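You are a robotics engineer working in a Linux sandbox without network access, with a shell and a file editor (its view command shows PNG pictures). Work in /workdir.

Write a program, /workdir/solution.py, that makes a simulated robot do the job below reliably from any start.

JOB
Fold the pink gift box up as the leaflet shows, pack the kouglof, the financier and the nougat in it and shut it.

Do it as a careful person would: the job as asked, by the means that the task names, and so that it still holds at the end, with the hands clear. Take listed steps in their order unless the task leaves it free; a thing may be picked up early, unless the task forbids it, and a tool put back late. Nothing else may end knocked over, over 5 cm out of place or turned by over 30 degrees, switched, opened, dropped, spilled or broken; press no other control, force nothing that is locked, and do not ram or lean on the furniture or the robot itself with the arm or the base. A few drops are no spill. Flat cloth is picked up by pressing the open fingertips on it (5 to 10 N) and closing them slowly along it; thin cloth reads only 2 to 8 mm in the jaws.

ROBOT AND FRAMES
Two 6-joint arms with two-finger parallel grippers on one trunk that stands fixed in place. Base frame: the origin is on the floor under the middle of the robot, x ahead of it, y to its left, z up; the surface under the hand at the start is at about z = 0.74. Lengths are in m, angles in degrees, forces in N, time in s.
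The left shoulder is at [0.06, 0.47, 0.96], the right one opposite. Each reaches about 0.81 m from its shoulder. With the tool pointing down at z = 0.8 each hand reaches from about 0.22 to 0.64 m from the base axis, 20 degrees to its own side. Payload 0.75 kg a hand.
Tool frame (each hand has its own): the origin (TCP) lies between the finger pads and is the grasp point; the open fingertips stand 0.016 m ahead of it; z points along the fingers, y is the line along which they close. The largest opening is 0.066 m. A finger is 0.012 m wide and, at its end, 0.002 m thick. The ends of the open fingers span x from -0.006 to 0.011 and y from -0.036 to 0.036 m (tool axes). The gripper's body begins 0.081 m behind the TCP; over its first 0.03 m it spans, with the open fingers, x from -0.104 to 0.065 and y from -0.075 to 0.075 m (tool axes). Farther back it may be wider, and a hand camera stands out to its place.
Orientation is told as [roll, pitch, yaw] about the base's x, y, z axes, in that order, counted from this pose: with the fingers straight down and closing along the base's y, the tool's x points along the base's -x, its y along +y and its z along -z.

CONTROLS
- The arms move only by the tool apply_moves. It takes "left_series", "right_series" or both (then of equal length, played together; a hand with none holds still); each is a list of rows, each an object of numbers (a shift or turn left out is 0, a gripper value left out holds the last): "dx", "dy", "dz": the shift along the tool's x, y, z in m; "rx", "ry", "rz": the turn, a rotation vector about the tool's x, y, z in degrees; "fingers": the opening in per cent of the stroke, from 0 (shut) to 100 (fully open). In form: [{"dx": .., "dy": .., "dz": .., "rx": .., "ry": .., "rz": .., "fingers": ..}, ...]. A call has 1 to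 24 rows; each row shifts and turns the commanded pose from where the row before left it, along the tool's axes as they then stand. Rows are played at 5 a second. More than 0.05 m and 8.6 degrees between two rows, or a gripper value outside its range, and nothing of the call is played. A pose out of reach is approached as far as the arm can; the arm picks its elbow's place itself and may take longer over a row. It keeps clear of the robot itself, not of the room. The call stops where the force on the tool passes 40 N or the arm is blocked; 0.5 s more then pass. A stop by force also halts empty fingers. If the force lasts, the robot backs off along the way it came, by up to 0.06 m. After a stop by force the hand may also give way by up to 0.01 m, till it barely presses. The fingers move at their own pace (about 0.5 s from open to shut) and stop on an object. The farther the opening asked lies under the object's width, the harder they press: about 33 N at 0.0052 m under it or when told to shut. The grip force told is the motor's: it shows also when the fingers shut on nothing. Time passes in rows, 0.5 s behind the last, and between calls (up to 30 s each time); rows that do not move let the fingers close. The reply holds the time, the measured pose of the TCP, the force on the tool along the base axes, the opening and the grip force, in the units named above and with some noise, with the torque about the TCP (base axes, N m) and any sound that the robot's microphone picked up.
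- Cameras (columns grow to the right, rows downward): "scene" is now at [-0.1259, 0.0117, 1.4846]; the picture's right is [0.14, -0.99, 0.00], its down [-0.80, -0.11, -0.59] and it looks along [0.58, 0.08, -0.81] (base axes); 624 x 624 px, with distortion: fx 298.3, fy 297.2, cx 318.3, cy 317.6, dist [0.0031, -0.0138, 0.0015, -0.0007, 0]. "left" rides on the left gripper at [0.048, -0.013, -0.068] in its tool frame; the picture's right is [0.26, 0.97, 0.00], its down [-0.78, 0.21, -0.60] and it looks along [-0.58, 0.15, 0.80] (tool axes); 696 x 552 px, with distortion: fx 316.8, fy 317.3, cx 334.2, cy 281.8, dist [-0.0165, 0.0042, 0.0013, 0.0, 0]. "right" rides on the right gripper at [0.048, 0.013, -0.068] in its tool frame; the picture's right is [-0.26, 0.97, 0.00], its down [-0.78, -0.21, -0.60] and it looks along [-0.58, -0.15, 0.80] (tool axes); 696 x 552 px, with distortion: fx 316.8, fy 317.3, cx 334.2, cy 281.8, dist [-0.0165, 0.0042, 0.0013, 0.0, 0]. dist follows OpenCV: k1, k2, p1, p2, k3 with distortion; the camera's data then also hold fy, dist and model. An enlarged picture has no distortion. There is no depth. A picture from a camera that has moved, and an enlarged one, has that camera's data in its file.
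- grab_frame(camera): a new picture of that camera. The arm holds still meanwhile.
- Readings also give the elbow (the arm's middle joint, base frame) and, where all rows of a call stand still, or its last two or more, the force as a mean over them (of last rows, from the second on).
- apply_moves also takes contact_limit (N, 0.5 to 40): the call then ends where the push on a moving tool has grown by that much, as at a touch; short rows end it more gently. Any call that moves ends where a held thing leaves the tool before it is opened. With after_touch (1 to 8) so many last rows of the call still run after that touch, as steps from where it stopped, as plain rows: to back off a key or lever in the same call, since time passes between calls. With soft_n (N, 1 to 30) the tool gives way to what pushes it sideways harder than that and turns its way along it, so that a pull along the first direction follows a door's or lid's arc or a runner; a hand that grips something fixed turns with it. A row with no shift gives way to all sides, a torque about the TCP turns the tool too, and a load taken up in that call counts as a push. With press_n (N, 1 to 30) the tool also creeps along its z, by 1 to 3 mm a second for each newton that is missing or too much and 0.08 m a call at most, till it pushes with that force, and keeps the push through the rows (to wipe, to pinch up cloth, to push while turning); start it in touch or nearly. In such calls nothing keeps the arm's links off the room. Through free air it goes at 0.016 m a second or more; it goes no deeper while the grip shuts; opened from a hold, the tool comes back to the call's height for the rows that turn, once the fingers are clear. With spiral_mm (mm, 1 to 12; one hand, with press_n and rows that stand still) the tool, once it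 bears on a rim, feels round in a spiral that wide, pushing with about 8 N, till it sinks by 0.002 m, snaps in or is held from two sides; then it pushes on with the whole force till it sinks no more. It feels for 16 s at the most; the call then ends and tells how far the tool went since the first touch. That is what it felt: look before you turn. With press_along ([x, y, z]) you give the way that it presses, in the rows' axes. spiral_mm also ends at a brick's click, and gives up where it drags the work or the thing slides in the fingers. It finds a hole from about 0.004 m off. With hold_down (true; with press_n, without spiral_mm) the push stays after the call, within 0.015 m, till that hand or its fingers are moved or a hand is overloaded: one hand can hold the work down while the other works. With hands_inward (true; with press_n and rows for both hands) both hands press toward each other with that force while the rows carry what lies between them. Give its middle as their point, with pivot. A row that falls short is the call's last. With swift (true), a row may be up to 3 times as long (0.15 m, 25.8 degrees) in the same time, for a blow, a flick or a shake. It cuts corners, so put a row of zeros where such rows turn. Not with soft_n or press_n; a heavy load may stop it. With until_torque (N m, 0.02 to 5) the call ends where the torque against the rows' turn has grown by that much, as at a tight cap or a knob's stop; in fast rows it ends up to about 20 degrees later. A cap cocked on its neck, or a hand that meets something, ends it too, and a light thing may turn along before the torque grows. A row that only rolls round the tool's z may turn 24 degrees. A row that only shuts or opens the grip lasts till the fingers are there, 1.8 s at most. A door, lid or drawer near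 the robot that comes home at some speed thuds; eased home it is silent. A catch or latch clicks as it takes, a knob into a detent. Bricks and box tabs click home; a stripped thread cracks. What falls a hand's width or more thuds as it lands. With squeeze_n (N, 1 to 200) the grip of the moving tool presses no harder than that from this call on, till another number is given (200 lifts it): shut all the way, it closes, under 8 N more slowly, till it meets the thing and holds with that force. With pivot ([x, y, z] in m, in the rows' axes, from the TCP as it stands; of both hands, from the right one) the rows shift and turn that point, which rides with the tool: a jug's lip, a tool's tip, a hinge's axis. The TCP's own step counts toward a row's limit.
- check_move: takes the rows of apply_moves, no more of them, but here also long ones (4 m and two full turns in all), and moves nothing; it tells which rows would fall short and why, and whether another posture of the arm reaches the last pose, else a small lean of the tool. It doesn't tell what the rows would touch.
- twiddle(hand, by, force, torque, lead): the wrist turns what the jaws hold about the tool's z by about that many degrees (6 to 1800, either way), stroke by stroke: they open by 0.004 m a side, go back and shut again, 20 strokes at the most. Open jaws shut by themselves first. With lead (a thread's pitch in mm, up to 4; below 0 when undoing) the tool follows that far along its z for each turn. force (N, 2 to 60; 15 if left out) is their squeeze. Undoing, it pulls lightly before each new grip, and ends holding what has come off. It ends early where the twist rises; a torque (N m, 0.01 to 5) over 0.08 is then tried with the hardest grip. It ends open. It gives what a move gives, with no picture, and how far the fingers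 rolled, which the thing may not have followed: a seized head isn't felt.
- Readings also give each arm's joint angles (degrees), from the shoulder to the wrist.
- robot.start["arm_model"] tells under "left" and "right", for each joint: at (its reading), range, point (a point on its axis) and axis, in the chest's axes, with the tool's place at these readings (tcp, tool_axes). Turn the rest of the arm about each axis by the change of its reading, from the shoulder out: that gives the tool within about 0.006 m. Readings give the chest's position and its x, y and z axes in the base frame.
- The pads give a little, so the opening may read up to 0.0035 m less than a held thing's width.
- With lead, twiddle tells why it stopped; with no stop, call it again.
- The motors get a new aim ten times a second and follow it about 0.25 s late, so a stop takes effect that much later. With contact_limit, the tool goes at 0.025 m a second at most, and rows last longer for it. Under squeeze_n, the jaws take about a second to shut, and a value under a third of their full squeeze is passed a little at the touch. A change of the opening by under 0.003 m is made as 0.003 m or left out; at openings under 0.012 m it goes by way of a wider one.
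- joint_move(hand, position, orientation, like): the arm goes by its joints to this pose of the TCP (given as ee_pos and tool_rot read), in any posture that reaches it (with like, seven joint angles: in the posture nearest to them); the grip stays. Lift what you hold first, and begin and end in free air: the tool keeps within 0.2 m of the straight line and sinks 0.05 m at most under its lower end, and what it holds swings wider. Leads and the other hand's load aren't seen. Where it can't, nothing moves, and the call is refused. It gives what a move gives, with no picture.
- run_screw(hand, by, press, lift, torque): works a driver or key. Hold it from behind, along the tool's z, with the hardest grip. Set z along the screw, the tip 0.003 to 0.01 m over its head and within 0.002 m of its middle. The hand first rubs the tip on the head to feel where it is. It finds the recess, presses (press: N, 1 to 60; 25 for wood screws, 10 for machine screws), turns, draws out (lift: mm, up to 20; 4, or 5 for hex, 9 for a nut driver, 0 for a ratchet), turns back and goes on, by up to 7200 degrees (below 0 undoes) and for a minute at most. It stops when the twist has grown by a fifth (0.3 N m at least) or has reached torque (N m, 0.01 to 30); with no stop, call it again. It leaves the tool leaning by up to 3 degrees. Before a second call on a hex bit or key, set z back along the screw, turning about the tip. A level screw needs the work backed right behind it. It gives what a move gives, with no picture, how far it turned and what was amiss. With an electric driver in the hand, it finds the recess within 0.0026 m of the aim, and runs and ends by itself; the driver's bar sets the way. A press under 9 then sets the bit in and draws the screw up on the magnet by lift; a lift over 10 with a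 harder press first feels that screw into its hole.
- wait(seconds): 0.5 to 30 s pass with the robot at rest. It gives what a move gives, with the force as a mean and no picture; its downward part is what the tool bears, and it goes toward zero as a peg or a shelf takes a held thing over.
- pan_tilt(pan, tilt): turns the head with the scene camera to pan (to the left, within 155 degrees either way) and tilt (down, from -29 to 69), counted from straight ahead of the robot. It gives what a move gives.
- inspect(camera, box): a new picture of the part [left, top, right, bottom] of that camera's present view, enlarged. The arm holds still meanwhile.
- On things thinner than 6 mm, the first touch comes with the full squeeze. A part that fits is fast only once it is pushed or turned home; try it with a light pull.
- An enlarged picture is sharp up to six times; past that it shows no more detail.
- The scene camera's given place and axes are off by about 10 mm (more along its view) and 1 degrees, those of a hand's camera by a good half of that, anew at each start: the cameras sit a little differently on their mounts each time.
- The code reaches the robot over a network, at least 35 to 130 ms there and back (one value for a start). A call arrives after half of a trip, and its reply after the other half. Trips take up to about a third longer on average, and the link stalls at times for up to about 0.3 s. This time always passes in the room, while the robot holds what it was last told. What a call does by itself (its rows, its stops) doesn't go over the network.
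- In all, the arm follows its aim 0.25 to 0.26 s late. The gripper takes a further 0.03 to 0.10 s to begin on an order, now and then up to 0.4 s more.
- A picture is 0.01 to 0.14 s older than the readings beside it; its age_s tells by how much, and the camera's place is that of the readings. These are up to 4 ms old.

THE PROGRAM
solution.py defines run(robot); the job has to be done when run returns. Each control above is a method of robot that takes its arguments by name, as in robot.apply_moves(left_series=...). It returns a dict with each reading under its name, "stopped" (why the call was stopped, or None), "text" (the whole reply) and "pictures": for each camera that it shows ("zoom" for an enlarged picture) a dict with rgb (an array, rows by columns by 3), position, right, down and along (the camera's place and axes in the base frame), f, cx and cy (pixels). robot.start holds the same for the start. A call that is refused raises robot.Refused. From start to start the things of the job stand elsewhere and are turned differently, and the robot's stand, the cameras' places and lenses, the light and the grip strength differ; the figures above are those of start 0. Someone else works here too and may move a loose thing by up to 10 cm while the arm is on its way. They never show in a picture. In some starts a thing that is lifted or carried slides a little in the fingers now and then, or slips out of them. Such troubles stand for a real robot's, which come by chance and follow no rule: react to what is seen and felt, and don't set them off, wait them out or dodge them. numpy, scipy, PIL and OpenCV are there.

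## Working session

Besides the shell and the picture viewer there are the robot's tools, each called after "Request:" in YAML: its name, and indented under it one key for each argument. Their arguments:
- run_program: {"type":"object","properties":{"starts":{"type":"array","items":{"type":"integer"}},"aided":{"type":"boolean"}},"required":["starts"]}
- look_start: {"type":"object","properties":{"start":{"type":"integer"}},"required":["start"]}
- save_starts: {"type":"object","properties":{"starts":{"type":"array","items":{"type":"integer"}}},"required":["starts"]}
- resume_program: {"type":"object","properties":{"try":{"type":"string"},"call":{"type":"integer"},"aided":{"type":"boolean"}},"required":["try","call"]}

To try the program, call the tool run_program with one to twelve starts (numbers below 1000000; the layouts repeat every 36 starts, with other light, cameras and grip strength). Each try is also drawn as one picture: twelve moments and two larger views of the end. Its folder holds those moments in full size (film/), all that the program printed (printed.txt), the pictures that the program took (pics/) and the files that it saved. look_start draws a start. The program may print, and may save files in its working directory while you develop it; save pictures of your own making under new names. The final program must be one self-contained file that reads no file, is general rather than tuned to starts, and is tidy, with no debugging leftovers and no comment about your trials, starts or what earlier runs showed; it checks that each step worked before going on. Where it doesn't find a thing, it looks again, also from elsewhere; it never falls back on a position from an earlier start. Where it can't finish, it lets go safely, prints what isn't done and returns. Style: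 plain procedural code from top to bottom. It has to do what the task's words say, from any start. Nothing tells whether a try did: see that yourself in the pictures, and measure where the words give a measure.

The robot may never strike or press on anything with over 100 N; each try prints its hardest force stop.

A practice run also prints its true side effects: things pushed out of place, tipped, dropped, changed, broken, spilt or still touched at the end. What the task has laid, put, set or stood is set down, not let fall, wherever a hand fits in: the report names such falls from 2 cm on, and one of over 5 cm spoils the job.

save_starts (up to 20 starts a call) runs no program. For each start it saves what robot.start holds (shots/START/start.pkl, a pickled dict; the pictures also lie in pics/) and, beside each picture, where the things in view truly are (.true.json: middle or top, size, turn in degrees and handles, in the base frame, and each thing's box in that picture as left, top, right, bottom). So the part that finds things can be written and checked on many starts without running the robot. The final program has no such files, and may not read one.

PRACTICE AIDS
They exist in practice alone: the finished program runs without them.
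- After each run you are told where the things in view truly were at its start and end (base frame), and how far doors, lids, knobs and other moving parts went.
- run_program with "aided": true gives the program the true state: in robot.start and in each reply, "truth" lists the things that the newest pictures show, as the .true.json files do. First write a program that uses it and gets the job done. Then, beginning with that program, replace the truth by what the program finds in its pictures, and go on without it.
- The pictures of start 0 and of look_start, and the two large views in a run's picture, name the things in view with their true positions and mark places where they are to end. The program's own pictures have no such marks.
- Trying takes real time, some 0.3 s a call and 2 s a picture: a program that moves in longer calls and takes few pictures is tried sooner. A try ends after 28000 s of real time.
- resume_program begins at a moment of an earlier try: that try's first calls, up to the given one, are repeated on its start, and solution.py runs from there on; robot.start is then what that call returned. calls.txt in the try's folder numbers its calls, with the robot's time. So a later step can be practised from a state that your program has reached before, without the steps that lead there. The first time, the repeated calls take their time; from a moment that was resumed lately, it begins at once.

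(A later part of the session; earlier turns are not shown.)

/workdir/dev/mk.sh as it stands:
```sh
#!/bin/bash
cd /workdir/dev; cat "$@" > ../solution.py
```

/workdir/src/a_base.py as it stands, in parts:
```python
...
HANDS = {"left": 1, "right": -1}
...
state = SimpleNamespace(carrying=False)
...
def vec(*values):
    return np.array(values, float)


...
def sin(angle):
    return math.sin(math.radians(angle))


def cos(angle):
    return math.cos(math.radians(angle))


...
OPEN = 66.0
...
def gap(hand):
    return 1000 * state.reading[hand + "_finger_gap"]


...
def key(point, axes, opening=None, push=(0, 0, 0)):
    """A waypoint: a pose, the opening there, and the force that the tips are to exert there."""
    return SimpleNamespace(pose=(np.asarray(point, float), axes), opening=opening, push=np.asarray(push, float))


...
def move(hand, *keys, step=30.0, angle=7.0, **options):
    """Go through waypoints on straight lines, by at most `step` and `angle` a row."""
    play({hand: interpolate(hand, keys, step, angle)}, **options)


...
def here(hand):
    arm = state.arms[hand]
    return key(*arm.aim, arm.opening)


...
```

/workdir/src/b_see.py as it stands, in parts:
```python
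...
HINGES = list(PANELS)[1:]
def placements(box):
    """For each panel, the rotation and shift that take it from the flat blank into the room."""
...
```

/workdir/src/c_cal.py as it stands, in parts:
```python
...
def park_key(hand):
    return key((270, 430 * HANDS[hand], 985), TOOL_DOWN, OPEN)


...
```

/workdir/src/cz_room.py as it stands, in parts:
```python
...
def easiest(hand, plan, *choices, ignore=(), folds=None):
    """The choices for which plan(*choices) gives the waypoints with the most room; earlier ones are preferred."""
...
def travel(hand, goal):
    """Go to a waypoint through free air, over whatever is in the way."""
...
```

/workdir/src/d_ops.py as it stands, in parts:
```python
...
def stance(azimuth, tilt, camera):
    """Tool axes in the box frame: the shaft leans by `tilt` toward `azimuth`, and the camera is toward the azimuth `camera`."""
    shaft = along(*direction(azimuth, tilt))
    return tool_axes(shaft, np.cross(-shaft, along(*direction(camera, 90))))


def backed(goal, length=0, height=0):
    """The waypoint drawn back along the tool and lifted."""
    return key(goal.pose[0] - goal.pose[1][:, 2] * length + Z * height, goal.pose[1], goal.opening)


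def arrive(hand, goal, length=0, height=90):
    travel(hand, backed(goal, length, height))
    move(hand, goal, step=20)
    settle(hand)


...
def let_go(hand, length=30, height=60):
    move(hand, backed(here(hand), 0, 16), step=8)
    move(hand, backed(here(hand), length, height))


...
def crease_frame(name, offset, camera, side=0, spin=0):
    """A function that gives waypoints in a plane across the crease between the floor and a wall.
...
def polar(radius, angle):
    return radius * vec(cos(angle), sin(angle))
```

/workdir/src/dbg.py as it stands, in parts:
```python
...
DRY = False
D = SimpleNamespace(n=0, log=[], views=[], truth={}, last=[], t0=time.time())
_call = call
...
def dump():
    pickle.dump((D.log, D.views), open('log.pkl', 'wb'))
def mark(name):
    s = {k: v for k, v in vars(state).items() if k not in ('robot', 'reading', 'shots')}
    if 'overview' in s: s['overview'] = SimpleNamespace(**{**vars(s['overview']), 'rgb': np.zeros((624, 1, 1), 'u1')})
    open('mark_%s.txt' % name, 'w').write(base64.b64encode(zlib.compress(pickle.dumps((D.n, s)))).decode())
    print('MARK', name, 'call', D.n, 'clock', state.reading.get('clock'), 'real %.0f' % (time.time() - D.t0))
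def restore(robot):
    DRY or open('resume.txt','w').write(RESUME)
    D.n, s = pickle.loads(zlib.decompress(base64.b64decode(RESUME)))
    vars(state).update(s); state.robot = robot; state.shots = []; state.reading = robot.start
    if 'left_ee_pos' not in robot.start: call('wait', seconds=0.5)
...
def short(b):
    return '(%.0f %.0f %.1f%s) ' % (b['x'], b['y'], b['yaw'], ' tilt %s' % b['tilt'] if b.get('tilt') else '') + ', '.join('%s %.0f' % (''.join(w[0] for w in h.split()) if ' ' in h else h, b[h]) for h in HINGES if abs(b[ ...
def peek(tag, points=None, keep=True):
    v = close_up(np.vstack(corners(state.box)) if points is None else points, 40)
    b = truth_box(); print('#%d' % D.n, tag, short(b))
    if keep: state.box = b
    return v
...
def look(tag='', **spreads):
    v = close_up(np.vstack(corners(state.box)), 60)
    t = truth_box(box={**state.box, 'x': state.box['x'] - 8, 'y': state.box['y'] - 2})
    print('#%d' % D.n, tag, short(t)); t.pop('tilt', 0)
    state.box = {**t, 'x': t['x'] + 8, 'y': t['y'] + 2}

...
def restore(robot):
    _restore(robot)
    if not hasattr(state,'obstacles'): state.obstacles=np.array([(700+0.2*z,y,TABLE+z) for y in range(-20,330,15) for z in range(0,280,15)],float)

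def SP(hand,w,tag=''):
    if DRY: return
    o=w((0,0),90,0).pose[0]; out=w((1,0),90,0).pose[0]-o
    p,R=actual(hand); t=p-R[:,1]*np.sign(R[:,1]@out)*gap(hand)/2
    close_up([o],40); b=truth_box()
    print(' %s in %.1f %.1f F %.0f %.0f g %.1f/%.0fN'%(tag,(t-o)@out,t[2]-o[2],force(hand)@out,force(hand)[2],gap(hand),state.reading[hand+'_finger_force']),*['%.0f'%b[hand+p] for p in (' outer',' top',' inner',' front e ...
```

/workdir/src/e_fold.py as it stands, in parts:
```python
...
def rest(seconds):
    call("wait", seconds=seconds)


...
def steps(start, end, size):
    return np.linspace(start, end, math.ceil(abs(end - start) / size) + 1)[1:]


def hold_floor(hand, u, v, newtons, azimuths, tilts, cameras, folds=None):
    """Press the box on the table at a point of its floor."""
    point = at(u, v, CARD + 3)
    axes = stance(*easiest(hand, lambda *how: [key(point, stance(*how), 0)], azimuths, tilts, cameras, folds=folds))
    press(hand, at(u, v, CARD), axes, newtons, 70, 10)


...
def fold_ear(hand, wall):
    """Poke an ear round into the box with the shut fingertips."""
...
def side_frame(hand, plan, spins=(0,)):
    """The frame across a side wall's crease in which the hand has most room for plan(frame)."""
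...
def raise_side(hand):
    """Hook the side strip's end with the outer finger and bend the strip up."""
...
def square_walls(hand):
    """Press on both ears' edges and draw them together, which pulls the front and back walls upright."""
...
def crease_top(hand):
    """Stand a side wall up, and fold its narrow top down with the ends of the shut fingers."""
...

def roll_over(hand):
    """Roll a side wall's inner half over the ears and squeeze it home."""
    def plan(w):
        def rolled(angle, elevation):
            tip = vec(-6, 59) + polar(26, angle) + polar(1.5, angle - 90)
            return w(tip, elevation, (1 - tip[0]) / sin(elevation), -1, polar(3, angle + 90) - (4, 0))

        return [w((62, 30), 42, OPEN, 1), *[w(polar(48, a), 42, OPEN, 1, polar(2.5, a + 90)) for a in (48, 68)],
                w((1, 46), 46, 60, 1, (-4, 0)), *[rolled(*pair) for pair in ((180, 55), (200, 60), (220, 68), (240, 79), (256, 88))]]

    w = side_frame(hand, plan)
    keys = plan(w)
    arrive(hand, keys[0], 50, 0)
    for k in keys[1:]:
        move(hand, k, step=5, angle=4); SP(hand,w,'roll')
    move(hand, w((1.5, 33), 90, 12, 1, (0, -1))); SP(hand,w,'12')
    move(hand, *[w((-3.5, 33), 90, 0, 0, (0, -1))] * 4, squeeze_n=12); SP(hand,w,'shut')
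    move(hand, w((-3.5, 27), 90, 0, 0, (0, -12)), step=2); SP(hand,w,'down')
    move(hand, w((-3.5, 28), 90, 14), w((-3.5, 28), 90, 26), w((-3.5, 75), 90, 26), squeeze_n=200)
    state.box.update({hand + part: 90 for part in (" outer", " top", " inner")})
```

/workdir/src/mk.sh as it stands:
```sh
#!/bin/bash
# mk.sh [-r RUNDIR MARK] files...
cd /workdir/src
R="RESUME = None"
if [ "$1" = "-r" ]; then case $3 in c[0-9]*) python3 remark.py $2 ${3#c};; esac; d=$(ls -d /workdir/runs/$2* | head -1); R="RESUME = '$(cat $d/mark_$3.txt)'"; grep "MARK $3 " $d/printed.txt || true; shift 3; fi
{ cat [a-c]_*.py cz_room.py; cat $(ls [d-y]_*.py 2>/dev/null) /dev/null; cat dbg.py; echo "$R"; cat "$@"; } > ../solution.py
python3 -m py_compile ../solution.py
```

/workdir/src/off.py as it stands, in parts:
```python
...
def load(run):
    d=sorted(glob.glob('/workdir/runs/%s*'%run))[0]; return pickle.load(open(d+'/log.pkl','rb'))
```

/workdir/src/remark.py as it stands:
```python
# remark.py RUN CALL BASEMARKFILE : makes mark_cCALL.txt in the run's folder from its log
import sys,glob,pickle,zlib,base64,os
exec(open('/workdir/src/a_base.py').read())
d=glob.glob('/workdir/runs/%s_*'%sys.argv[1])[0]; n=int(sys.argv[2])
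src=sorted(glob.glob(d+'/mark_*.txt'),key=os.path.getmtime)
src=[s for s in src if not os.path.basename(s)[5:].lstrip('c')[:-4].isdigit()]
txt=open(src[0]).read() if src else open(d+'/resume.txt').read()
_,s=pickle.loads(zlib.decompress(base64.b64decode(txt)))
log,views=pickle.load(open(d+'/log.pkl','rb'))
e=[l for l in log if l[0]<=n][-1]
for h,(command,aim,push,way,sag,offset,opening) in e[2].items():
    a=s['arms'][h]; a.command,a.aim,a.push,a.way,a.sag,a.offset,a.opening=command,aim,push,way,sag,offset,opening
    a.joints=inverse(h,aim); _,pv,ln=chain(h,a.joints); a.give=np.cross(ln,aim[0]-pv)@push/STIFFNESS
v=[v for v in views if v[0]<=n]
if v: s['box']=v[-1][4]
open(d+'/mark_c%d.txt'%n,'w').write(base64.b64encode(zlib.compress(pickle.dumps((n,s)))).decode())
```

Request:
resume_program:
  try: "060_start8"
  call: 389
  aided: true

```text
start 8: the program ran to its end; ended at 623 s after 28 calls; force stops 0; side effects: wj parcel is still touched; wj parcel right inner is still touched; picture: runs/061_start8/film.png
truly, at the start (base frame, m): pink gift box middle [0.377, 0.146, 0.741], turned -91.0 degrees; kouglof middle [0.586, -0.151, 0.755], turned 110.0 degrees; pink gift box inside top [0.381, 0.146, 0.743], turned -91.0 degrees; financier middle [0.51, -0.178, 0.753], turned 110.0 degrees; nougat middle [0.435, -0.205, 0.754], turned 110.0 degrees; pink gift box front wall middle [0.297, 0.148, 0.741], turned to 0.0 degrees (shut 90.0, open 0.0); pink gift box right front ear middle [0.295, 0.021, 0.741], turned to -0.0 degrees (shut 90.0, open 0.0); pink gift box back wall middle [0.458, 0.145, 0.741], turned to -0.0 degrees (shut 90.0, open 0.0); pink gift box left front ear middle [0.3, 0.275, 0.741], turned to -0.0 degrees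 (shut 90.0, open 0.0); pink gift box right outer wall middle [0.374, 0.009, 0.741], turned to -0.0 degrees (shut 90.0, open 0.0); pink gift box right inner wall middle [0.373, -0.055, 0.741], turned to 0.0 degrees (shut 90.0, open 0.0); pink gift box left outer wall middle [0.38, 0.284, 0.741], turned to -0.0 degrees (shut 90.0, open 0.0); pink gift box right wall top middle [0.374, -0.023, 0.741], turned to -0.0 degrees (shut 90.0, open 0.0); pink gift box right back ear middle [0.454, 0.018, 0.741], turned to 0.0 degrees (shut 90.0, open 0.0); pink gift box left wall top middle [0.38, 0.316, 0.741], turned to -0.0 degrees (shut 90.0, open 0.0); pink gift box left back ear middle [0.458, 0.272, 0.741], turned to 0.0 degrees (shut 90.0, open 0.0)
truly, at the end (base frame, m): pink gift box middle [0.35, 0.127, 0.741], turned -101.0 degrees; kouglof middle [0.586, -0.151, 0.755], turned 110.0 degrees; pink gift box inside top [0.354, 0.126, 0.743], turned -101.0 degrees; financier middle [0.51, -0.178, 0.753], turned 110.0 degrees; nougat middle [0.435, -0.205, 0.754], turned 110.0 degrees; pink gift box right inner wall middle [0.33, 0.023, 0.806], turned to 44.2 degrees (shut 90.0, open 0.0); pink gift box right wall top middle [0.325, -0.005, 0.796], turned to 57.8 degrees (shut 90.0, open 0.0); pink gift box right outer wall middle [0.327, 0.007, 0.767], turned to 61.5 degrees (shut 90.0, open 0.0); pink gift box right front ear middle [0.301, 0.029, 0.77], turned to 89.3 degrees (shut 90.0, open 0.0); pink gift box left outer wall middle [0.375, 0.262, 0.742], turned to 0.0 degrees (shut 90.0, open 0.0); pink gift box left front ear middle [0.317, 0.262, 0.769], turned to -13.5 degrees (shut 90.0, open 0.0); pink gift box front wall middle [0.298, 0.137, 0.77],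 turned to 88.0 degrees (shut 90.0, open 0.0); pink gift box left back ear middle [0.435, 0.239, 0.768], turned to -20.9 degrees (shut 90.0, open 0.0); pink gift box right lid wing middle [0.412, -0.005, 0.842], turned to -1.1 degrees (shut 90.0, open 0.0); pink gift box back wall middle [0.404, 0.117, 0.77], turned to 83.5 degrees (shut 90.0, open 0.0); pink gift box left wall top middle [0.381, 0.294, 0.742], turned to -0.2 degrees (shut 90.0, open 0.0)
truly, parts that move: pink gift box front wall turns from 90 (shut) to 0 (open) degrees: 0 at the start, 0 to 88.8 on the way, 88 at the end; pink gift box right front ear turns from 90 (shut) to 0 (open) degrees: -0 at the start, -0 to 112.5 on the way, 89.3 at the end; pink gift box back wall turns from 90 (shut) to 0 (open) degrees: -0 at the start, -0 to 86.4 on the way, 83.5 at the end; pink gift box left front ear turns from 90 (shut) to 0 (open) degrees: -0 at the start, -13.5 to -0 on the way, -13.5 at the end; pink gift box right outer wall turns from 90 (shut) to 0 (open) degrees: -0 at the start, -0 to 91.2 on the way, 61.5 at the end; pink gift box right inner wall turns from 90 (shut) to 0 (open) degrees: 0 at the start, 0 to 74.2 on the way, 44.2 at the end; pink gift box left outer wall turns from 90 (shut) to 0 (open) degrees: -0 at the start, -0 to -0 on the way, 0 at the end; pink gift box right wall top turns from 90 (shut) to 0 (open) degrees: -0 at the start, -0 to 90.5 on the way, 57.8 at the end
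   plan r -90 0 0 | box 8
 roll in -15.1 87.6 F 3 1 g 65.9/0N 55 53 39 91 84 |88 84 (350 127 -101)
 roll in -27.3 94.9 F 4 1 g 65.9/0N 72 53 39 91 86 |88 83 (350 127 -101)
 roll in -43.1 89.1 F 7 2 g 60.3/1N 90 53 39 91 90 |88 83 (350 127 -101)
 roll in -32.4 59.2 F 5 3 g 40.6/0N 90 58 40 92 90 |88 83 (350 127 -101)
 roll in -31.0 50.6 F 5 1 g 36.7/0N 90 68 46 91 90 |88 83 (350 127 -101)
 roll in -26.0 42.3 F 4 3 g 28.8/1N 90 80 54 91 90 |88 83 (350 127 -101)
 roll in -19.5 35.4 F 5 0 g 20.6/2N 90 88 67 91 90 |88 83 (350 127 -101)
 roll in -15.7 34.3 F 7 0 g 16.4/9N 90 89 73 91 90 |88 84 (350 127 -101)
 12 in -14.8 34.2 F 5 1 g 16.0/16N 89 90 74 91 89 |88 84 (350 127 -101)
 shut in -14.3 34.2 F -7 1 g 15.8/13N 89 90 74 89 89 |88 84 (350 127 -101)
 down in -14.1 34.2 F 3 18 g 15.8/12N 89 90 74 89 89 |88 84 (350 127 -101)
#417  (350 127 -101.0) front 88, back 84, lid -26, flap 14, lfe -14, lbe -21, li 20, rfe 89, rbe 84, ro 62, rt 58, ri 44
MARK rolled call 417 clock 622.8 real 148
```

```bash
cd /workdir/src; tail -12 ../runs/061_start8/calls.txt | cut -c1-150; cat > t16.py <<'EOF'
def run(robot):
    try:
        restore(robot); hand='right'
        w=crease_frame('right outer',-4,-90)
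        move(hand, w((1.5, 30), 90, 24, 1), w((1.5, 9), 90, 27, 1), step=4, squeeze_n=200); SP(hand,w,'deep')
        for g in (20,14,10):
            move(hand, *[w((1.5, 9), 90, g, 1, (0, 1))]*3, squeeze_n=20); SP(hand,w,g)
        move(hand, *[w((-3.5, 9), 90, 0, 0, (0, 0))] * 4, squeeze_n=20); SP(hand,w,'shut')
        move(hand, w((-3.5, 5), 90, 0, 0, (0, -10)), step=2); SP(hand,w,'down')
        move(hand, w((-3.5, 9), 90, 14), w((-3.5, 9), 90, 26), w((-3.5, 75), 90, 26), squeeze_n=200); look(); mark('rolled')
    except Trouble as e: print('TROUBLE',e)
    finally: dump()
EOF
./mk.sh -r 061 c413 t16.py
```

```text
406 615.1 s apply_moves
407 615.2 s inspect
408 616.5 s apply_moves
409 616.6 s inspect
410 617.9 s apply_moves
411 618.0 s inspect
412 619.5 s apply_moves
413 619.6 s inspect
414 620.8 s apply_moves
415 620.9 s inspect
416 622.8 s apply_moves
417 622.9 s inspect
```

Request:
resume_program:
  try: "061_start8"
  call: 413
  aided: true

```text
start 8: the program ran to its end; ended at 632 s after 15 calls; force stops 0; side effects: wj parcel is still touched; picture: runs/062_start8/film.png
truly, at the start (base frame, m): pink gift box middle [0.377, 0.146, 0.741], turned -91.0 degrees; kouglof middle [0.586, -0.151, 0.755], turned 110.0 degrees; pink gift box inside top [0.381, 0.146, 0.743], turned -91.0 degrees; financier middle [0.51, -0.178, 0.753], turned 110.0 degrees; nougat middle [0.435, -0.205, 0.754], turned 110.0 degrees; pink gift box front wall middle [0.297, 0.148, 0.741], turned to 0.0 degrees (shut 90.0, open 0.0); pink gift box right front ear middle [0.295, 0.021, 0.741], turned to -0.0 degrees (shut 90.0, open 0.0); pink gift box back wall middle [0.458, 0.145, 0.741], turned to -0.0 degrees (shut 90.0, open 0.0); pink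 gift box left front ear middle [0.3, 0.275, 0.741], turned to -0.0 degrees (shut 90.0, open 0.0); pink gift box right outer wall middle [0.374, 0.009, 0.741], turned to -0.0 degrees (shut 90.0, open 0.0); pink gift box right inner wall middle [0.373, -0.055, 0.741], turned to 0.0 degrees (shut 90.0, open 0.0); pink gift box left outer wall middle [0.38, 0.284, 0.741], turned to -0.0 degrees (shut 90.0, open 0.0); pink gift box right wall top middle [0.374, -0.023, 0.741], turned to -0.0 degrees (shut 90.0, open 0.0); pink gift box right back ear middle [0.454, 0.018, 0.741], turned to 0.0 degrees (shut 90.0, open 0.0); pink gift box left wall top middle [0.38, 0.316, 0.741], turned to -0.0 degrees (shut 90.0, open 0.0); pink gift box left back ear middle [0.458, 0.272, 0.741], turned to 0.0 degrees (shut 90.0, open 0.0)
truly, at the end (base frame, m): pink gift box middle [0.35, 0.127, 0.741], turned -101.0 degrees; kouglof middle [0.586, -0.151, 0.755], turned 110.0 degrees; pink gift box inside top [0.354, 0.127, 0.743], turned -101.0 degrees; financier middle [0.51, -0.178, 0.753], turned 110.0 degrees; nougat middle [0.435, -0.205, 0.754], turned 110.0 degrees; pink gift box right wall top middle [0.331, 0.024, 0.801], turned to 73.6 degrees (shut 90.0, open 0.0); pink gift box right inner wall middle [0.331, 0.028, 0.773], turned to 105.5 degrees (shut 90.0, open 0.0); pink gift box right outer wall middle [0.33, 0.021, 0.771], turned to 89.7 degrees (shut 90.0, open 0.0); pink gift box right back ear middle [0.363, 0.018, 0.772], turned to 89.4 degrees (shut 90.0, open 0.0); pink gift box right front ear middle [0.301, 0.03, 0.77], turned to 89.5 degrees (shut 90.0, open 0.0); pink gift box left outer wall middle [0.376, 0.262, 0.742], turned to 0.1 degrees (shut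 90.0, open 0.0); pink gift box left front ear middle [0.317, 0.263, 0.769], turned to -13.5 degrees (shut 90.0, open 0.0); pink gift box front wall middle [0.299, 0.137, 0.77], turned to 88.0 degrees (shut 90.0, open 0.0); pink gift box left back ear middle [0.435, 0.239, 0.768], turned to -20.9 degrees (shut 90.0, open 0.0); pink gift box right lid wing middle [0.415, -0.005, 0.84], turned to -1.1 degrees (shut 90.0, open 0.0); pink gift box back wall middle [0.404, 0.117, 0.77], turned to 82.9 degrees (shut 90.0, open 0.0)
truly, parts that move: pink gift box front wall turns from 90 (shut) to 0 (open) degrees: 0 at the start, 0 to 88.3 on the way, 88 at the end; pink gift box right front ear turns from 90 (shut) to 0 (open) degrees: -0 at the start, -0 to 91.7 on the way, 89.5 at the end; pink gift box back wall turns from 90 (shut) to 0 (open) degrees: -0 at the start, -0 to 84 on the way, 82.9 at the end; pink gift box left front ear turns from 90 (shut) to 0 (open) degrees: -0 at the start, -13.5 to -0 on the way, -13.5 at the end; pink gift box right outer wall turns from 90 (shut) to 0 (open) degrees: -0 at the start, -0 to 90.5 on the way, 89.7 at the end; pink gift box right inner wall turns from 90 (shut) to 0 (open) degrees: 0 at the start, 0 to 109.3 on the way, 105.5 at the end; pink gift box left outer wall turns from 90 (shut) to 0 (open) degrees: -0 at the start, -0 to 0.1 on the way, 0.1 at the end; pink gift box right wall top turns from 90 (shut) to 0 (open) degrees: -0 at the start, -0 to 89.6 on the way, 73.6 at the end
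 deep in -24.5 14.0 F 10 6 g 25.6/3N 90 89 71 90 84 |88 84 (350 127 -101)
 20 in -20.3 13.9 F 1 2 g 21.1/7N 89 86 78 90 84 |88 84 (350 127 -101)
 14 in -14.7 13.9 F -1 4 g 15.3/13N 90 72 100 90 84 |88 83 (350 127 -101)
 10 in -9.5 13.3 F -3 1 g 10.4/2N 90 69 109 90 84 |88 83 (350 127 -101)
 shut in -8.1 13.3 F 1 5 g 8.5/19N 90 71 109 90 84 |88 83 (350 127 -101)
 down in -8.0 13.5 F 1 17 g 8.5/19N 90 71 109 90 84 |88 83 (350 127 -101)
#428  (350 127 -101.0) front 88, back 83, lid -26, flap 14, lfe -14, lbe -21, li 20, rfe 90, rbe 84, ro 90, rt 74, ri 106
MARK rolled call 428 clock 632.2 real 102
```

```bash
cd /workdir/src; cat > t16.py <<'EOF'
def press_top(hand):
    def plan(w):
        return [w((-6, 70), 86, 0), w((-6, 61), 86, 0), *[w((-6, 59), 86, 0, 0, (0, -n)) for n in (8,16,26)]]
    w = side_frame(hand, plan, (90, -90, 60, -60))
    keys = plan(w)
    arrive(hand, keys[0], 30, 0)
    for k in keys[1:]:
        move(hand, k, k, step=3); SP(hand,w,'press')
    print(state.reading['text'][-400:])
    rest(2); move(hand, w((-6,62),86,0), w((0, 100), 80, 0), step=12)

def run(robot):
    try:
        restore(robot); hand='right'
        press_top(hand); look(); mark('home')
        let_go('left',60,20); hold_floor('right',30,0,25,(0,-45,-90),(8,14,20,26),(180,0,-90,90)); look(); mark('hr')
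        for wall in('front','back'): fold_ear('left',wall); look()
        mark('lears'); raise_side('left'); look(); mark('lraised')
        square_walls('left'); look(); crease_top('left'); look(); mark('ltop')
    except Trouble as e: print('TROUBLE',e)
    finally: dump()
EOF
./mk.sh -r 062 rolled t16.py; python3 dry.py
```

```text
MARK rolled call 428 clock 632.2 real 102
   plan r 90 8 90 | Traceback (most recent call last):
  File "/workdir/src/dry.py", line 33, in <module>
    G['run'](R)
    ~~~~~~~~^^^
  File "<string>", line 1201, in run
  File "<string>", line 1195, in press_top
KeyError: 'text'
```

```bash
cd /workdir/src; sed -i "s/    print(state.reading\['text'\]/    DRY or print(state.reading['text']/" t16.py; sed -i "s/^        move(hand, k, k, step=3); SP(hand,w,'press')/        move(hand, k, k, step=3); T=state.reading.get('text'); SP(hand,w,'press')/; s/DRY or print(state.reading\['text'\]\[-400:\])/DRY or print(T[-300:])/" t16.py; ./mk.sh -r 062 rolled t16.py; python3 dry.py
```

```text
MARK rolled call 428 clock 632.2 real 102
   plan r 90 8 90 | 
   plan r -45 20 90 | other 9 box 6
   plan r travel 0 | other -10
   plan l 10 25 30 0 | 
   plan l 10 25 46 225 | 
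   plan l 90 8 0 | 
   plan l 180 8 0 | 
   plan l 90 8 -90 | 

run:1202 hold_floor:943 press:785 r: rail-hand 3;
```

```bash
cd /workdir/src; sed -i "s/let_go('left',60,20); hold_floor/let_go('left',60,20); travel('left',park_key('left')); hold_floor/" t16.py; ./mk.sh -r 062 rolled t16.py; python3 dry.py
```

```text
MARK rolled call 428 clock 632.2 real 102
   plan r 90 8 90 | 
   plan r -45 20 90 | box 6
   plan l 10 25 30 0 | 
   plan l 10 25 46 225 | 
   plan l 90 8 0 | 
   plan l 180 8 0 | 
   plan l 90 8 -90 | 
```

Request:
resume_program:
  try: "062_start8"
  call: 428
  aided: true

```text
start 8: the program ran to its end; ended at 795 s after 84 calls; force stops 0; side effects: wj parcel is still touched; picture: runs/063_start8/film.png
truly, at the start (base frame, m): pink gift box middle [0.377, 0.146, 0.741], turned -91.0 degrees; kouglof middle [0.586, -0.151, 0.755], turned 110.0 degrees; pink gift box inside top [0.381, 0.146, 0.743], turned -91.0 degrees; financier middle [0.51, -0.178, 0.753], turned 110.0 degrees; nougat middle [0.435, -0.205, 0.754], turned 110.0 degrees; pink gift box front wall middle [0.297, 0.148, 0.741], turned to 0.0 degrees (shut 90.0, open 0.0); pink gift box right front ear middle [0.295, 0.021, 0.741], turned to -0.0 degrees (shut 90.0, open 0.0); pink gift box back wall middle [0.458, 0.145, 0.741], turned to -0.0 degrees (shut 90.0, open 0.0); pink gift box left front ear middle [0.3, 0.275, 0.741], turned to -0.0 degrees (shut 90.0, open 0.0); pink gift box right outer wall middle [0.374, 0.009, 0.741], turned to -0.0 degrees (shut 90.0, open 0.0); pink gift box right inner wall middle [0.373, -0.055, 0.741], turned to 0.0 degrees (shut 90.0, open 0.0); pink gift box left outer wall middle [0.38, 0.284, 0.741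], turned to -0.0 degrees (shut 90.0, open 0.0); pink gift box right wall top middle [0.374, -0.023, 0.741], turned to -0.0 degrees (shut 90.0, open 0.0); pink gift box right back ear middle [0.454, 0.018, 0.741], turned to 0.0 degrees (shut 90.0, open 0.0); pink gift box left wall top middle [0.38, 0.316, 0.741], turned to -0.0 degrees (shut 90.0, open 0.0); pink gift box left back ear middle [0.458, 0.272, 0.741], turned to 0.0 degrees (shut 90.0, open 0.0)
truly, at the end (base frame, m): pink gift box middle [0.349, 0.128, 0.741], turned -101.0 degrees; kouglof middle [0.586, -0.151, 0.755], turned 110.0 degrees; pink gift box inside top [0.353, 0.127, 0.743], turned -101.0 degrees; financier middle [0.51, -0.178, 0.753], turned 110.0 degrees; nougat middle [0.435, -0.205, 0.754], turned 110.0 degrees; pink gift box left inner wall middle [0.371, 0.244, 0.806], turned to 43.5 degrees (shut 90.0, open 0.0); pink gift box front wall middle [0.298, 0.138, 0.77], turned to 89.3 degrees (shut 90.0, open 0.0); pink gift box right inner wall middle [0.331, 0.028, 0.772], turned to 92.7 degrees (shut 90.0, open 0.0); pink gift box right front ear middle [0.301, 0.03, 0.769], turned to 89.4 degrees (shut 90.0, open 0.0); pink gift box right outer wall middle [0.33, 0.021, 0.771], turned to 89.5 degrees (shut 90.0, open 0.0); pink gift box back wall middle [0.4, 0.119, 0.771], turned to 90.5 degrees (shut 90.0, open 0.0); pink gift box left wall top middle [0.376, 0.269, 0.79], turned to 57.3 degrees (shut 90.0, open 0.0); pink gift box right wall top middle [0.33, 0.025, 0.8], turned to 86.6 degrees (shut 90.0, open 0.0); pink gift box left lid wing middle [0.444, 0.231, 0.844], turned to 0.0 degrees (shut 90.0, open 0.0); pink gift box left front ear middle [0.34, 0.238, 0.769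], turned to 85.7 degrees (shut 90.0, open 0.0); pink gift box left outer wall middle [0.373, 0.253, 0.764], turned to 51.0 degrees (shut 90.0, open 0.0)
truly, parts that move: pink gift box front wall turns from 90 (shut) to 0 (open) degrees: 0 at the start, 0 to 89.3 on the way, 89.3 at the end; pink gift box right front ear turns from 90 (shut) to 0 (open) degrees: -0 at the start, -0 to 90 on the way, 89.4 at the end; pink gift box back wall turns from 90 (shut) to 0 (open) degrees: -0 at the start, -0 to 91.4 on the way, 90.5 at the end; pink gift box left front ear turns from 90 (shut) to 0 (open) degrees: -0 at the start, -13.5 to 144.1 on the way, 85.7 at the end; pink gift box right outer wall turns from 90 (shut) to 0 (open) degrees: -0 at the start, -0 to 90.4 on the way, 89.5 at the end; pink gift box right inner wall turns from 90 (shut) to 0 (open) degrees: 0 at the start, 0 to 109.3 on the way, 92.7 at the end; pink gift box left outer wall turns from 90 (shut) to 0 (open) degrees: -0 at the start, -0 to 90.5 on the way, 51 at the end; pink gift box right wall top turns from 90 (shut) to 0 (open) degrees: -0 at the start, -0 to 89.6 on the way, 86.6 at the end
in -4.6 58.0 F -1 16 g 0.0/18N 90 86 93 89 84 |88 88 (350 127 -101)
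 press in -4.3 58.1 F -3 24 g 0.0/18N 89 87 93 89 84 |88 88 (350 127 -101)
ht_joint angles: [63.5, 48.6, 0.0, 60.8, -7.4, 67.4, -11.4]
right_elbow: [0.1781, -0.233, 1.1139]
right joints allow a turn about the tool's z of: [180.0, -160.0]
chest position: [-0.0004, 0.0, 0.9601]
chest axes: [[1.0, 0.0, 0.0006], [0.0, 1.0, 0.0], [-0.0006, 0.0, 1.0]]
head pan, tilt: [9.9, 53.1]
#442  (350 127 -101.0) front 88, back 88, lid -26, flap 14, lfe -14, lbe -21, li 20, rfe 89, rbe 84, ro 90, rt 87, ri 93
MARK home call 442 clock 648.9 real 82
   plan r -45 20 90 | box 6
#452  (350 128 -101.0) front 88, back 88, lid -28, flap 14, lfe -14, lbe -21, li 20, rfe 89, rbe 84, ro 90, rt 87, ri 93
MARK hr call 452 clock 664.6 real 103
#460 left front ear (350 128 -101.0) front 89, back 88, lid -28, flap 14, lfe 144, lbe -21, li 20, rfe 89, rbe 84, ro 90, rt 87, ri 93
     l tip [-78.4 -26.7  21.9] err [ 3.1 -1.8 -0.8] F [-1.3 -0.6  0.1] gap 0.0 11.8N
#463  (350 128 -101.0) front 89, back 88, lid -28, flap 14, lfe 86, lbe -21, li 20, rfe 89, rbe 84, ro 90, rt 87, ri 93
   plan l 25 50 38 0 | box 8
#471 left back ear (350 128 -101.0) front 89, back 89, lid -28, flap 14, lfe 86, lbe 140, li 20, rfe 89, rbe 84, ro 90, rt 87, ri 93
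     l tip [-83.8  26.6  26.5] err [-2.3  1.6  3.7] F [-0.3  0.5 -1.4] gap 0.0 12.3N
#474  (350 128 -101.0) front 89, back 89, lid -28, flap 14, lfe 86, lbe 83, li 20, rfe 89, rbe 84, ro 90, rt 87, ri 93
MARK lears call 474 clock 720.2 real 242
#483  (350 128 -101.0) front 89, back 89, lid -28, flap 14, lfe 86, lbe 83, lo 36, li 45, rfe 89, rbe 84, ro 90, rt 87, ri 93
MARK lraised call 483 clock 742.6 real 292
#490  (349 128 -101.0) front 89, back 91, lid -28, flap 14, lfe 86, lbe 85, lo 28, li 44, rfe 89, rbe 84, ro 90, rt 87, ri 93
 up in 3.5 67.5 F 1 -2 g 0.0/3N 86 2 47 89 89 |89 90 (350 128 -101)
 top in -2.1 67.3 F 3 8 g 0.0/2N 90 4 47 90 90 |89 90 (349 128 -101)
 top in -3.1 67.0 F 9 12 g 0.0/3N 90 11 47 90 90 |89 90 (349 128 -101)
 top in -4.7 66.8 F 8 10 g 0.0/2N 90 17 50 90 90 |89 90 (349 128 -101)
 top in -6.4 65.0 F 4 17 g 0.0/3N 90 31 54 90 90 |89 90 (349 128 -101)
 top in -9.4 58.3 F -0 17 g 0.0/2N 88 98 44 89 89 |89 90 (349 128 -101)
 held in -9.4 58.3 F 0 18 g 0.0/2N 88 98 44 89 89 |89 90 (349 128 -101)
#512  (349 128 -101.0) front 89, back 90, lid -28, flap 14, lfe 86, lbe 87, lo 51, lt 57, li 44, rfe 89, rbe 84, ro 90, rt 87, ri 93
MARK ltop call 512 clock 794.5 real 422
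```

```bash
cd /workdir; head -12 runs/063_start8/printed.txt | cut -c1-200; python3 - <<'EOF'
import pickle
log,views=pickle.load(open('runs/063_start8/log.pkl','rb'))
print(log[3][3].keys())
EOF
grep -n -i "sound\|click" runs/063_start8/*.txt | cut -c1-200 | head; ls runs/063_start8 runs/063_start8/film
```

```text
 press in -5.4 61.4 F -0 1 g 0.0/19N 90 74 105 90 84 |88 83 (350 127 -101)
   SOUND call 434 ['heard: click']
 press in -4.6 58.1 F -3 10 g 0.0/18N 90 85 95 89 84 |88 87 (350 127 -101)
 press in -4.6 58.0 F -1 16 g 0.0/18N 90 86 93 89 84 |88 88 (350 127 -101)
 press in -4.3 58.1 F -3 24 g 0.0/18N 89 87 93 89 84 |88 88 (350 127 -101)
ht_joint angles: [63.5, 48.6, 0.0, 60.8, -7.4, 67.4, -11.4]
right_elbow: [0.1781, -0.233, 1.1139]
right joints allow a turn about the tool's z of: [180.0, -160.0]
chest position: [-0.0004, 0.0, 0.9601]
chest axes: [[1.0, 0.0, 0.0006], [0.0, 1.0, 0.0], [-0.0006, 0.0, 1.0]]
head pan, tilt: [9.9, 53.1]
#442  (350 127 -101.0) front 88, back 88, lid -26, flap 14, lfe -14, lbe -21, li 20, rfe 89, rbe 84, ro 90, rt 87, ri 93
dict_keys(['stopped', 'clock', 'left_ee_pos', 'left_tool_rot', 'left_ft_force', 'left_moment', 'left_finger_gap', 'left_finger_force', 'left_joint angles', 'left_elbow', 'right_ee_pos', 'right_tool_rot', 'right_ft_force', 'right_moment', 'right_finger_gap', 'right_finger_force', 'right_joint angles', 'right_elbow', "right joints allow a turn about the tool's z of", 'chest position', 'chest axes', 'head pan, tilt'])
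runs/063_start8/printed.txt:2:   SOUND call 434 ['heard: click']
runs/063_start8:
calls.txt
film
film.png
log.pkl
mark_home.txt
mark_hr.txt
mark_lears.txt
mark_lraised.txt
mark_ltop.txt
pics
printed.txt
resume.txt
solution.py

runs/063_start8/film:
00_619s.png
01_619s.png
02_655s.png
03_655s.png
04_691s.png
05_691s.png
06_732s.png
07_732s.png
08_771s.png
09_771s.png
10_795s.png
11_795s.png
```

View /workdir/runs/063_start8/film.png

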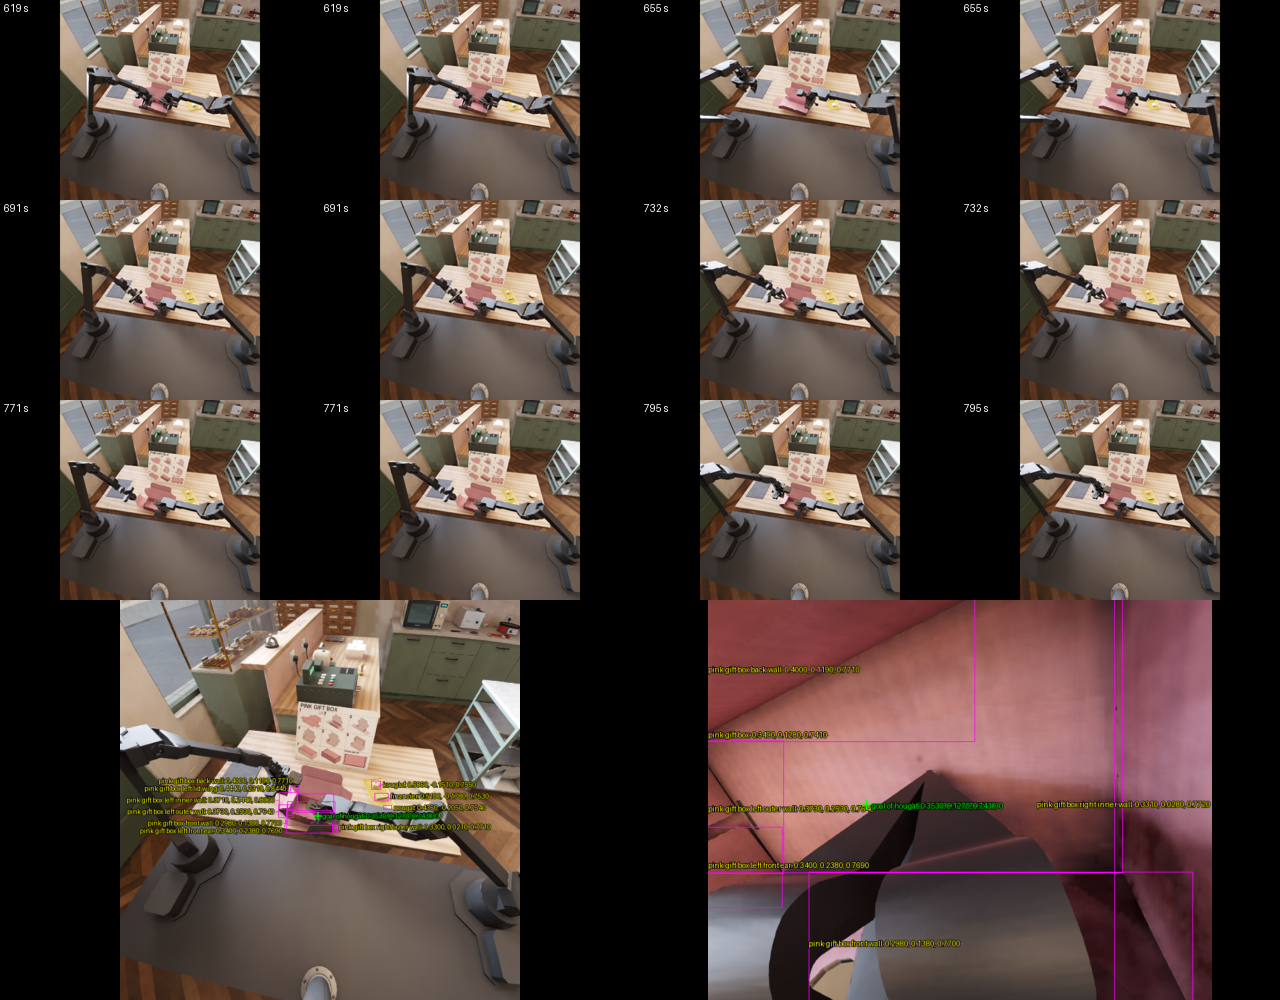

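```bash
cd /workdir/src; python3 - <<'EOF'
s=open('e_fold.py').read()
i=s.index('def roll_over(hand)')
s=s[:i]+'''def roll_over(hand):
    """Roll a side wall's inner half over the ears and squeeze it until its tab is over the slot."""
    def plan(w):
        def rolled(angle, reach, elevation):
            tip = vec(-6, 59) + polar(reach, angle) + polar(1.5, angle - 90)
            return w(tip, elevation, (1 - tip[0]) / sin(elevation), -1, polar(3, angle + 90) - (4, 0))

        return [w((62, 30), 42, OPEN, 1), *[w(polar(48, a), 42, OPEN, 1, polar(2.5, a + 90)) for a in (48, 68)],
                w((1, 46), 46, 60, 1, (-4, 0)),
                *[rolled(*how) for how in ((180, 28, 55), (200, 28, 60), (220, 30, 68), (235, 34, 79), (245, 42, 88))],
                w((1.5, 9), 90, 28, 1, (-2, 0))]

    w = side_frame(hand, plan)
    keys = plan(w)
    arrive(hand, keys[0], 50, 0)
    move(hand, *keys[1:], step=5, angle=4); SP(hand,w,'deep')
    move(hand, *[w((1.5, 9), 90, opening, 1, (0, 1)) for opening in (20, 14, 10) for _ in range(3)],
         *[w((-3.5, 9), 90, 0)] * 4, squeeze_n=20); SP(hand,w,'shut')
    held = gap(hand)
    move(hand, w((-3.5, 9), 90, 14), w((-3.5, 9), 90, 26), w((-3.5, 80), 90, 26), squeeze_n=200)
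    state.box.update({hand + " outer": 90, hand + " top": 75, hand + " inner": 105})


def click_home(hand):
    """Press on a side wall's top; tell whether its tab clicked."""
    def plan(w):
        return [w((-6, 72), 86, 0), w((-6, 62), 86, 0), *[w((-6, 58), 86, 0, 0, (0, -n)) for n in (8, 16, 22, 22)]]

    w = side_frame(hand, plan, (90, -90, 60, -60))
    keys = plan(w)
    arrive(hand, keys[0], 30, 0)
    move(hand, *keys[1:], step=3); SP(hand,w,'pressed')
    move(hand, keys[1], w((0, 100), 80, 0), step=12)
    state.box.update({hand + " top": 88, hand + " inner": 92})


def fold_wing(hand):
    """Sweep a wing of the lid round with the shut fingers, and hold it there."""
    name, out = hand + " wing", -HANDS[hand]
    start, lid = state.box[name], state.box["lid"]

    def behind(angle, how, clear=0):
        axes, shift = placements({**state.box, name: angle, "lid": lid + 12 * cos(angle) * min(1, (angle - start) / 20)})[name]
        tool = stance(*how)
        edge = shift + axes @ vec(out * 136, 188, -7 - clear)
        return key(edge + tool[:, 2] * 14, tool, 0, axes[:, 2] * 2.5 * (clear == 0))

    how = easiest(hand, lambda *how: [behind(start, how, 14)] + [behind(angle, how) for angle in (50, 100, 160)],
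                  (90 - 90 * out, 90 - 120 * out, 90 - 60 * out), (15, 25, 5), range(0, 360, 45), ignore=[name])
    arrive(hand, behind(start, how, 14), 50, 0)
    for part in np.array_split(steps(start, 160, 8), 7):
        move(hand, *[behind(a, how) for a in part], step=6); peek('%.0f'%part[-1], keep=False)
    rest(9)
    move(hand, *[behind(a, how) for a in steps(160, 90, 12)], behind(85, how, 8))
    move(hand, backed(here(hand), 60))
    state.box[name] = 92
'''
open('e_fold.py','w').write(s)
d=open('dbg.py').read()
d=d.replace("""for h in HINGES if abs(b[h]) > 1.4)""","""for h in HINGES if abs(b[h]) > 1.4 and (h not in D.shown or abs(D.shown[h]-b[h])>1.4)) + (D.shown.update({h:b[h] for h in HINGES if abs(D.shown.get(h,0)-b[h])>1.4}) or '')""").replace("t0=time.time())","t0=time.time(), shown={})")
open('dbg.py','w').write(d)
EOF
cat > t16.py <<'EOF'
def run(robot):
    try:
        restore(robot); hand='left'
        roll_over(hand); look(); click_home(hand); look(); mark('tray')
        fold_wing(hand); look(); mark('lwing')
    except Trouble as e: print('TROUBLE',e)
    finally: dump()
EOF
./mk.sh -r 063 ltop t16.py; BOX=1 python3 dry.py
```

```text
MARK ltop call 512 clock 794.5 real 422
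   plan l -90 8 0 | other -11 box 7
   plan l 90 8 -90 | 
   plan l 210 25 180 | box 1

run:1226 roll_over:1099 l: tips-left outer -0; tips-left top -1; tips-left inner -1; tips-left front ear -1; tips-left back ear 0; fing-left inner -1; cam-left inner -1; fing-left front ear 4; rail-hand 3; brkt-lid 4; brkt-left wing 4; cam-front 5;
run:1226 roll_over:1100 l: fing-left front ear 3; fing-left inner -1; tips-left front ear -1; tips-left back ear 0; tips-left outer 1; tips-left inner -1; rail-hand 7; brkt-lid 4; brkt-left wing 4; cam-front 5; cam-left front ear 7; cam-left inner -1;
run:1226 roll_over:1103 l: fing-left front ear 5; fing-left inner -1; tips-left front ear 2; tips-left back ear 2; tips-left outer -0; tips-left inner -1; brkt-lid 4; brkt-left wing 4; cam-front 5; cam-left inner -1;
run:1226 click_home:1115 l: tips-left outer -1; tips-left top -1; tips-left inner -1;
run:1226 click_home:1116 l: tips-left outer -1; tips-left top -1; tips-left inner -1;
run:1227 fold_wing:1133 arrive:779 l: tips-left wing 0;
run:1227 fold_wing:1135 l: tips-left wing -1; tips-lid -1; tips-flap 0; fing-flap 2;
run:1227 fold_wing:1137 l: tips-lid 0; tips-flap 7;
```

```bash
cd /workdir/src; cat > t16.py <<'EOF'
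def run(robot):
    try:
        restore(robot); hand='left'
        travel('left',park_key('left')); let_go('right',60,20); hold_floor('right',50,-5,25,(0,-25,-45),(8,14,20),(90,180,-90)); look()
        roll_over(hand); look(); click_home(hand); look(); mark('tray')
        fold_wing(hand); look(); mark('lwing')
    except Trouble as e: print('TROUBLE',e)
    finally: dump()
EOF
./mk.sh -r 063 ltop t16.py; python3 dry.py
```

```text
MARK ltop call 512 clock 794.5 real 422
   plan r -45 14 90 | box 8
   plan l -90 8 0 | other 1 box 7
   plan l 90 8 90 | 
   plan l 210 25 180 | box 1
```

Request:
resume_program:
  try: "063_start8"
  call: 512
  aided: true

```text
start 8: the program ran to its end; ended at 872 s after 52 calls; force stops 0; side effects: wj parcel is still touched; picture: runs/064_start8/film.png
truly, at the start (base frame, m): pink gift box middle [0.377, 0.146, 0.741], turned -91.0 degrees; kouglof middle [0.586, -0.151, 0.755], turned 110.0 degrees; pink gift box inside top [0.381, 0.146, 0.743], turned -91.0 degrees; financier middle [0.51, -0.178, 0.753], turned 110.0 degrees; nougat middle [0.435, -0.205, 0.754], turned 110.0 degrees; pink gift box front wall middle [0.297, 0.148, 0.741], turned to 0.0 degrees (shut 90.0, open 0.0); pink gift box right front ear middle [0.295, 0.021, 0.741], turned to -0.0 degrees (shut 90.0, open 0.0); pink gift box back wall middle [0.458, 0.145, 0.741], turned to -0.0 degrees (shut 90.0, open 0.0); pink gift box left front ear middle [0.3, 0.275, 0.741], turned to -0.0 degrees (shut 90.0, open 0.0); pink gift box right outer wall middle [0.374, 0.009, 0.741], turned to -0.0 degrees (shut 90.0, open 0.0); pink gift box right inner wall middle [0.373, -0.055, 0.741], turned to 0.0 degrees (shut 90.0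, open 0.0); pink gift box left outer wall middle [0.38, 0.284, 0.741], turned to -0.0 degrees (shut 90.0, open 0.0); pink gift box right wall top middle [0.374, -0.023, 0.741], turned to -0.0 degrees (shut 90.0, open 0.0); pink gift box right back ear middle [0.454, 0.018, 0.741], turned to 0.0 degrees (shut 90.0, open 0.0); pink gift box left wall top middle [0.38, 0.316, 0.741], turned to -0.0 degrees (shut 90.0, open 0.0); pink gift box left back ear middle [0.458, 0.272, 0.741], turned to 0.0 degrees (shut 90.0, open 0.0)
truly, at the end (base frame, m): pink gift box middle [0.354, 0.124, 0.741], turned -104.0 degrees; kouglof middle [0.586, -0.151, 0.755], turned 110.0 degrees; pink gift box inside top [0.358, 0.123, 0.743], turned -104.0 degrees; financier middle [0.51, -0.178, 0.753], turned 110.0 degrees; pink gift box right inner wall middle [0.33, 0.025, 0.772], turned to 92.7 degrees (shut 90.0, open 0.0); pink gift box right front ear middle [0.3, 0.029, 0.769], turned to 89.4 degrees (shut 90.0, open 0.0); pink gift box right outer wall middle [0.328, 0.018, 0.771], turned to 89.5 degrees (shut 90.0, open 0.0); pink gift box right wall top middle [0.329, 0.022, 0.8], turned to 86.5 degrees (shut 90.0, open 0.0); pink gift box front wall middle [0.303, 0.136, 0.77], turned to 89.4 degrees (shut 90.0, open 0.0); pink gift box back wall middle [0.403, 0.112, 0.771], turned to 91.2 degrees (shut 90.0, open 0.0); pink gift box left lid wing middle [0.433, 0.226, 0.85], turned to 1.3 degrees (shut 90.0, open 0.0); pink gift box lid middle [0.406, 0.111, 0.849], turned to -5.3 degrees (shut 90.0, open 0.0); pink gift box right lid wing middle [0.379, -0.004, 0.85], turned to -1.1 degrees (shut 90.0, open 0.0); pink gift box tuck flap middle [0.405, 0.111, 0.924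], turned to 14.3 degrees (shut 90.0, open 0.0); pink gift box left wall top middle [0.378, 0.226, 0.799], turned to 90.6 degrees (shut 90.0, open 0.0); pink gift box left inner wall middle [0.378, 0.222, 0.771], turned to 88.7 degrees (shut 90.0, open 0.0)
truly, parts that move: pink gift box front wall turns from 90 (shut) to 0 (open) degrees: 0 at the start, 0 to 89.4 on the way, 89.4 at the end; pink gift box right front ear turns from 90 (shut) to 0 (open) degrees: -0 at the start, -0 to 89.5 on the way, 89.4 at the end; pink gift box back wall turns from 90 (shut) to 0 (open) degrees: -0 at the start, -0 to 91.4 on the way, 91.2 at the end; pink gift box left front ear turns from 90 (shut) to 0 (open) degrees: -0 at the start, -13.5 to 144.1 on the way, 89.4 at the end; pink gift box right outer wall turns from 90 (shut) to 0 (open) degrees: -0 at the start, -0 to 89.7 on the way, 89.5 at the end; pink gift box right inner wall turns from 90 (shut) to 0 (open) degrees: 0 at the start, 0 to 105.5 on the way, 92.7 at the end; pink gift box left outer wall turns from 90 (shut) to 0 (open) degrees: -0 at the start, -0 to 90.5 on the way, 89.5 at the end; pink gift box right wall top turns from 90 (shut) to 0 (open) degrees: -0 at the start, -0 to 86.7 on the way, 86.5 at the end
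   plan r -45 14 90 | box 8
#522  (349 127 -101.0) front 89, back 90, lid -27, flap 14, lfe 86, lbe 87, lo 51, lt 57, li 44, rfe 89, rbe 89, ro 90, rt 87, ri 93
   plan l -90 8 0 | other 0 box 6
 deep in -26.0 10.2 F 4 3 g 27.9/1N 89 92 68 89 89 |89 90 (349 127 -101)
   SOUND call 529 ['heard: click']
 shut in -6.9 9.1 F -2 0 g 8.5/19N 90 81 99 90 90 |89 90 (349 127 -100)
#533  (349 127 -100.0) lfe 89, lbe 90, lo 90, lt 81, li 98
 pressed in -5.8 59.2 F -0 24 g 0.0/20N 90 90 89 89 89 |89 90 (349 127 -100)
#541  (349 127 -100.0) lt 91, li 89
MARK tray call 541 clock 840.6 real 493
   plan l 210 25 0 | box 1
#548 24 (349 127 -100.0) lid -9, lw 8
#550 48 (349 127 -100.0) lid -5
#552 72 (349 127 -100.0) lw 5
#554 96 (349 127 -100.0) 
#556 120 (349 127 -101.0) lid -13
#558 144 (352 125 -102.0) lid -21
#560 160 (353 124 -103.0) lid -28
#564  (354 124 -104.0) lid -5
MARK lwing call 564 clock 871.4 real 585
```

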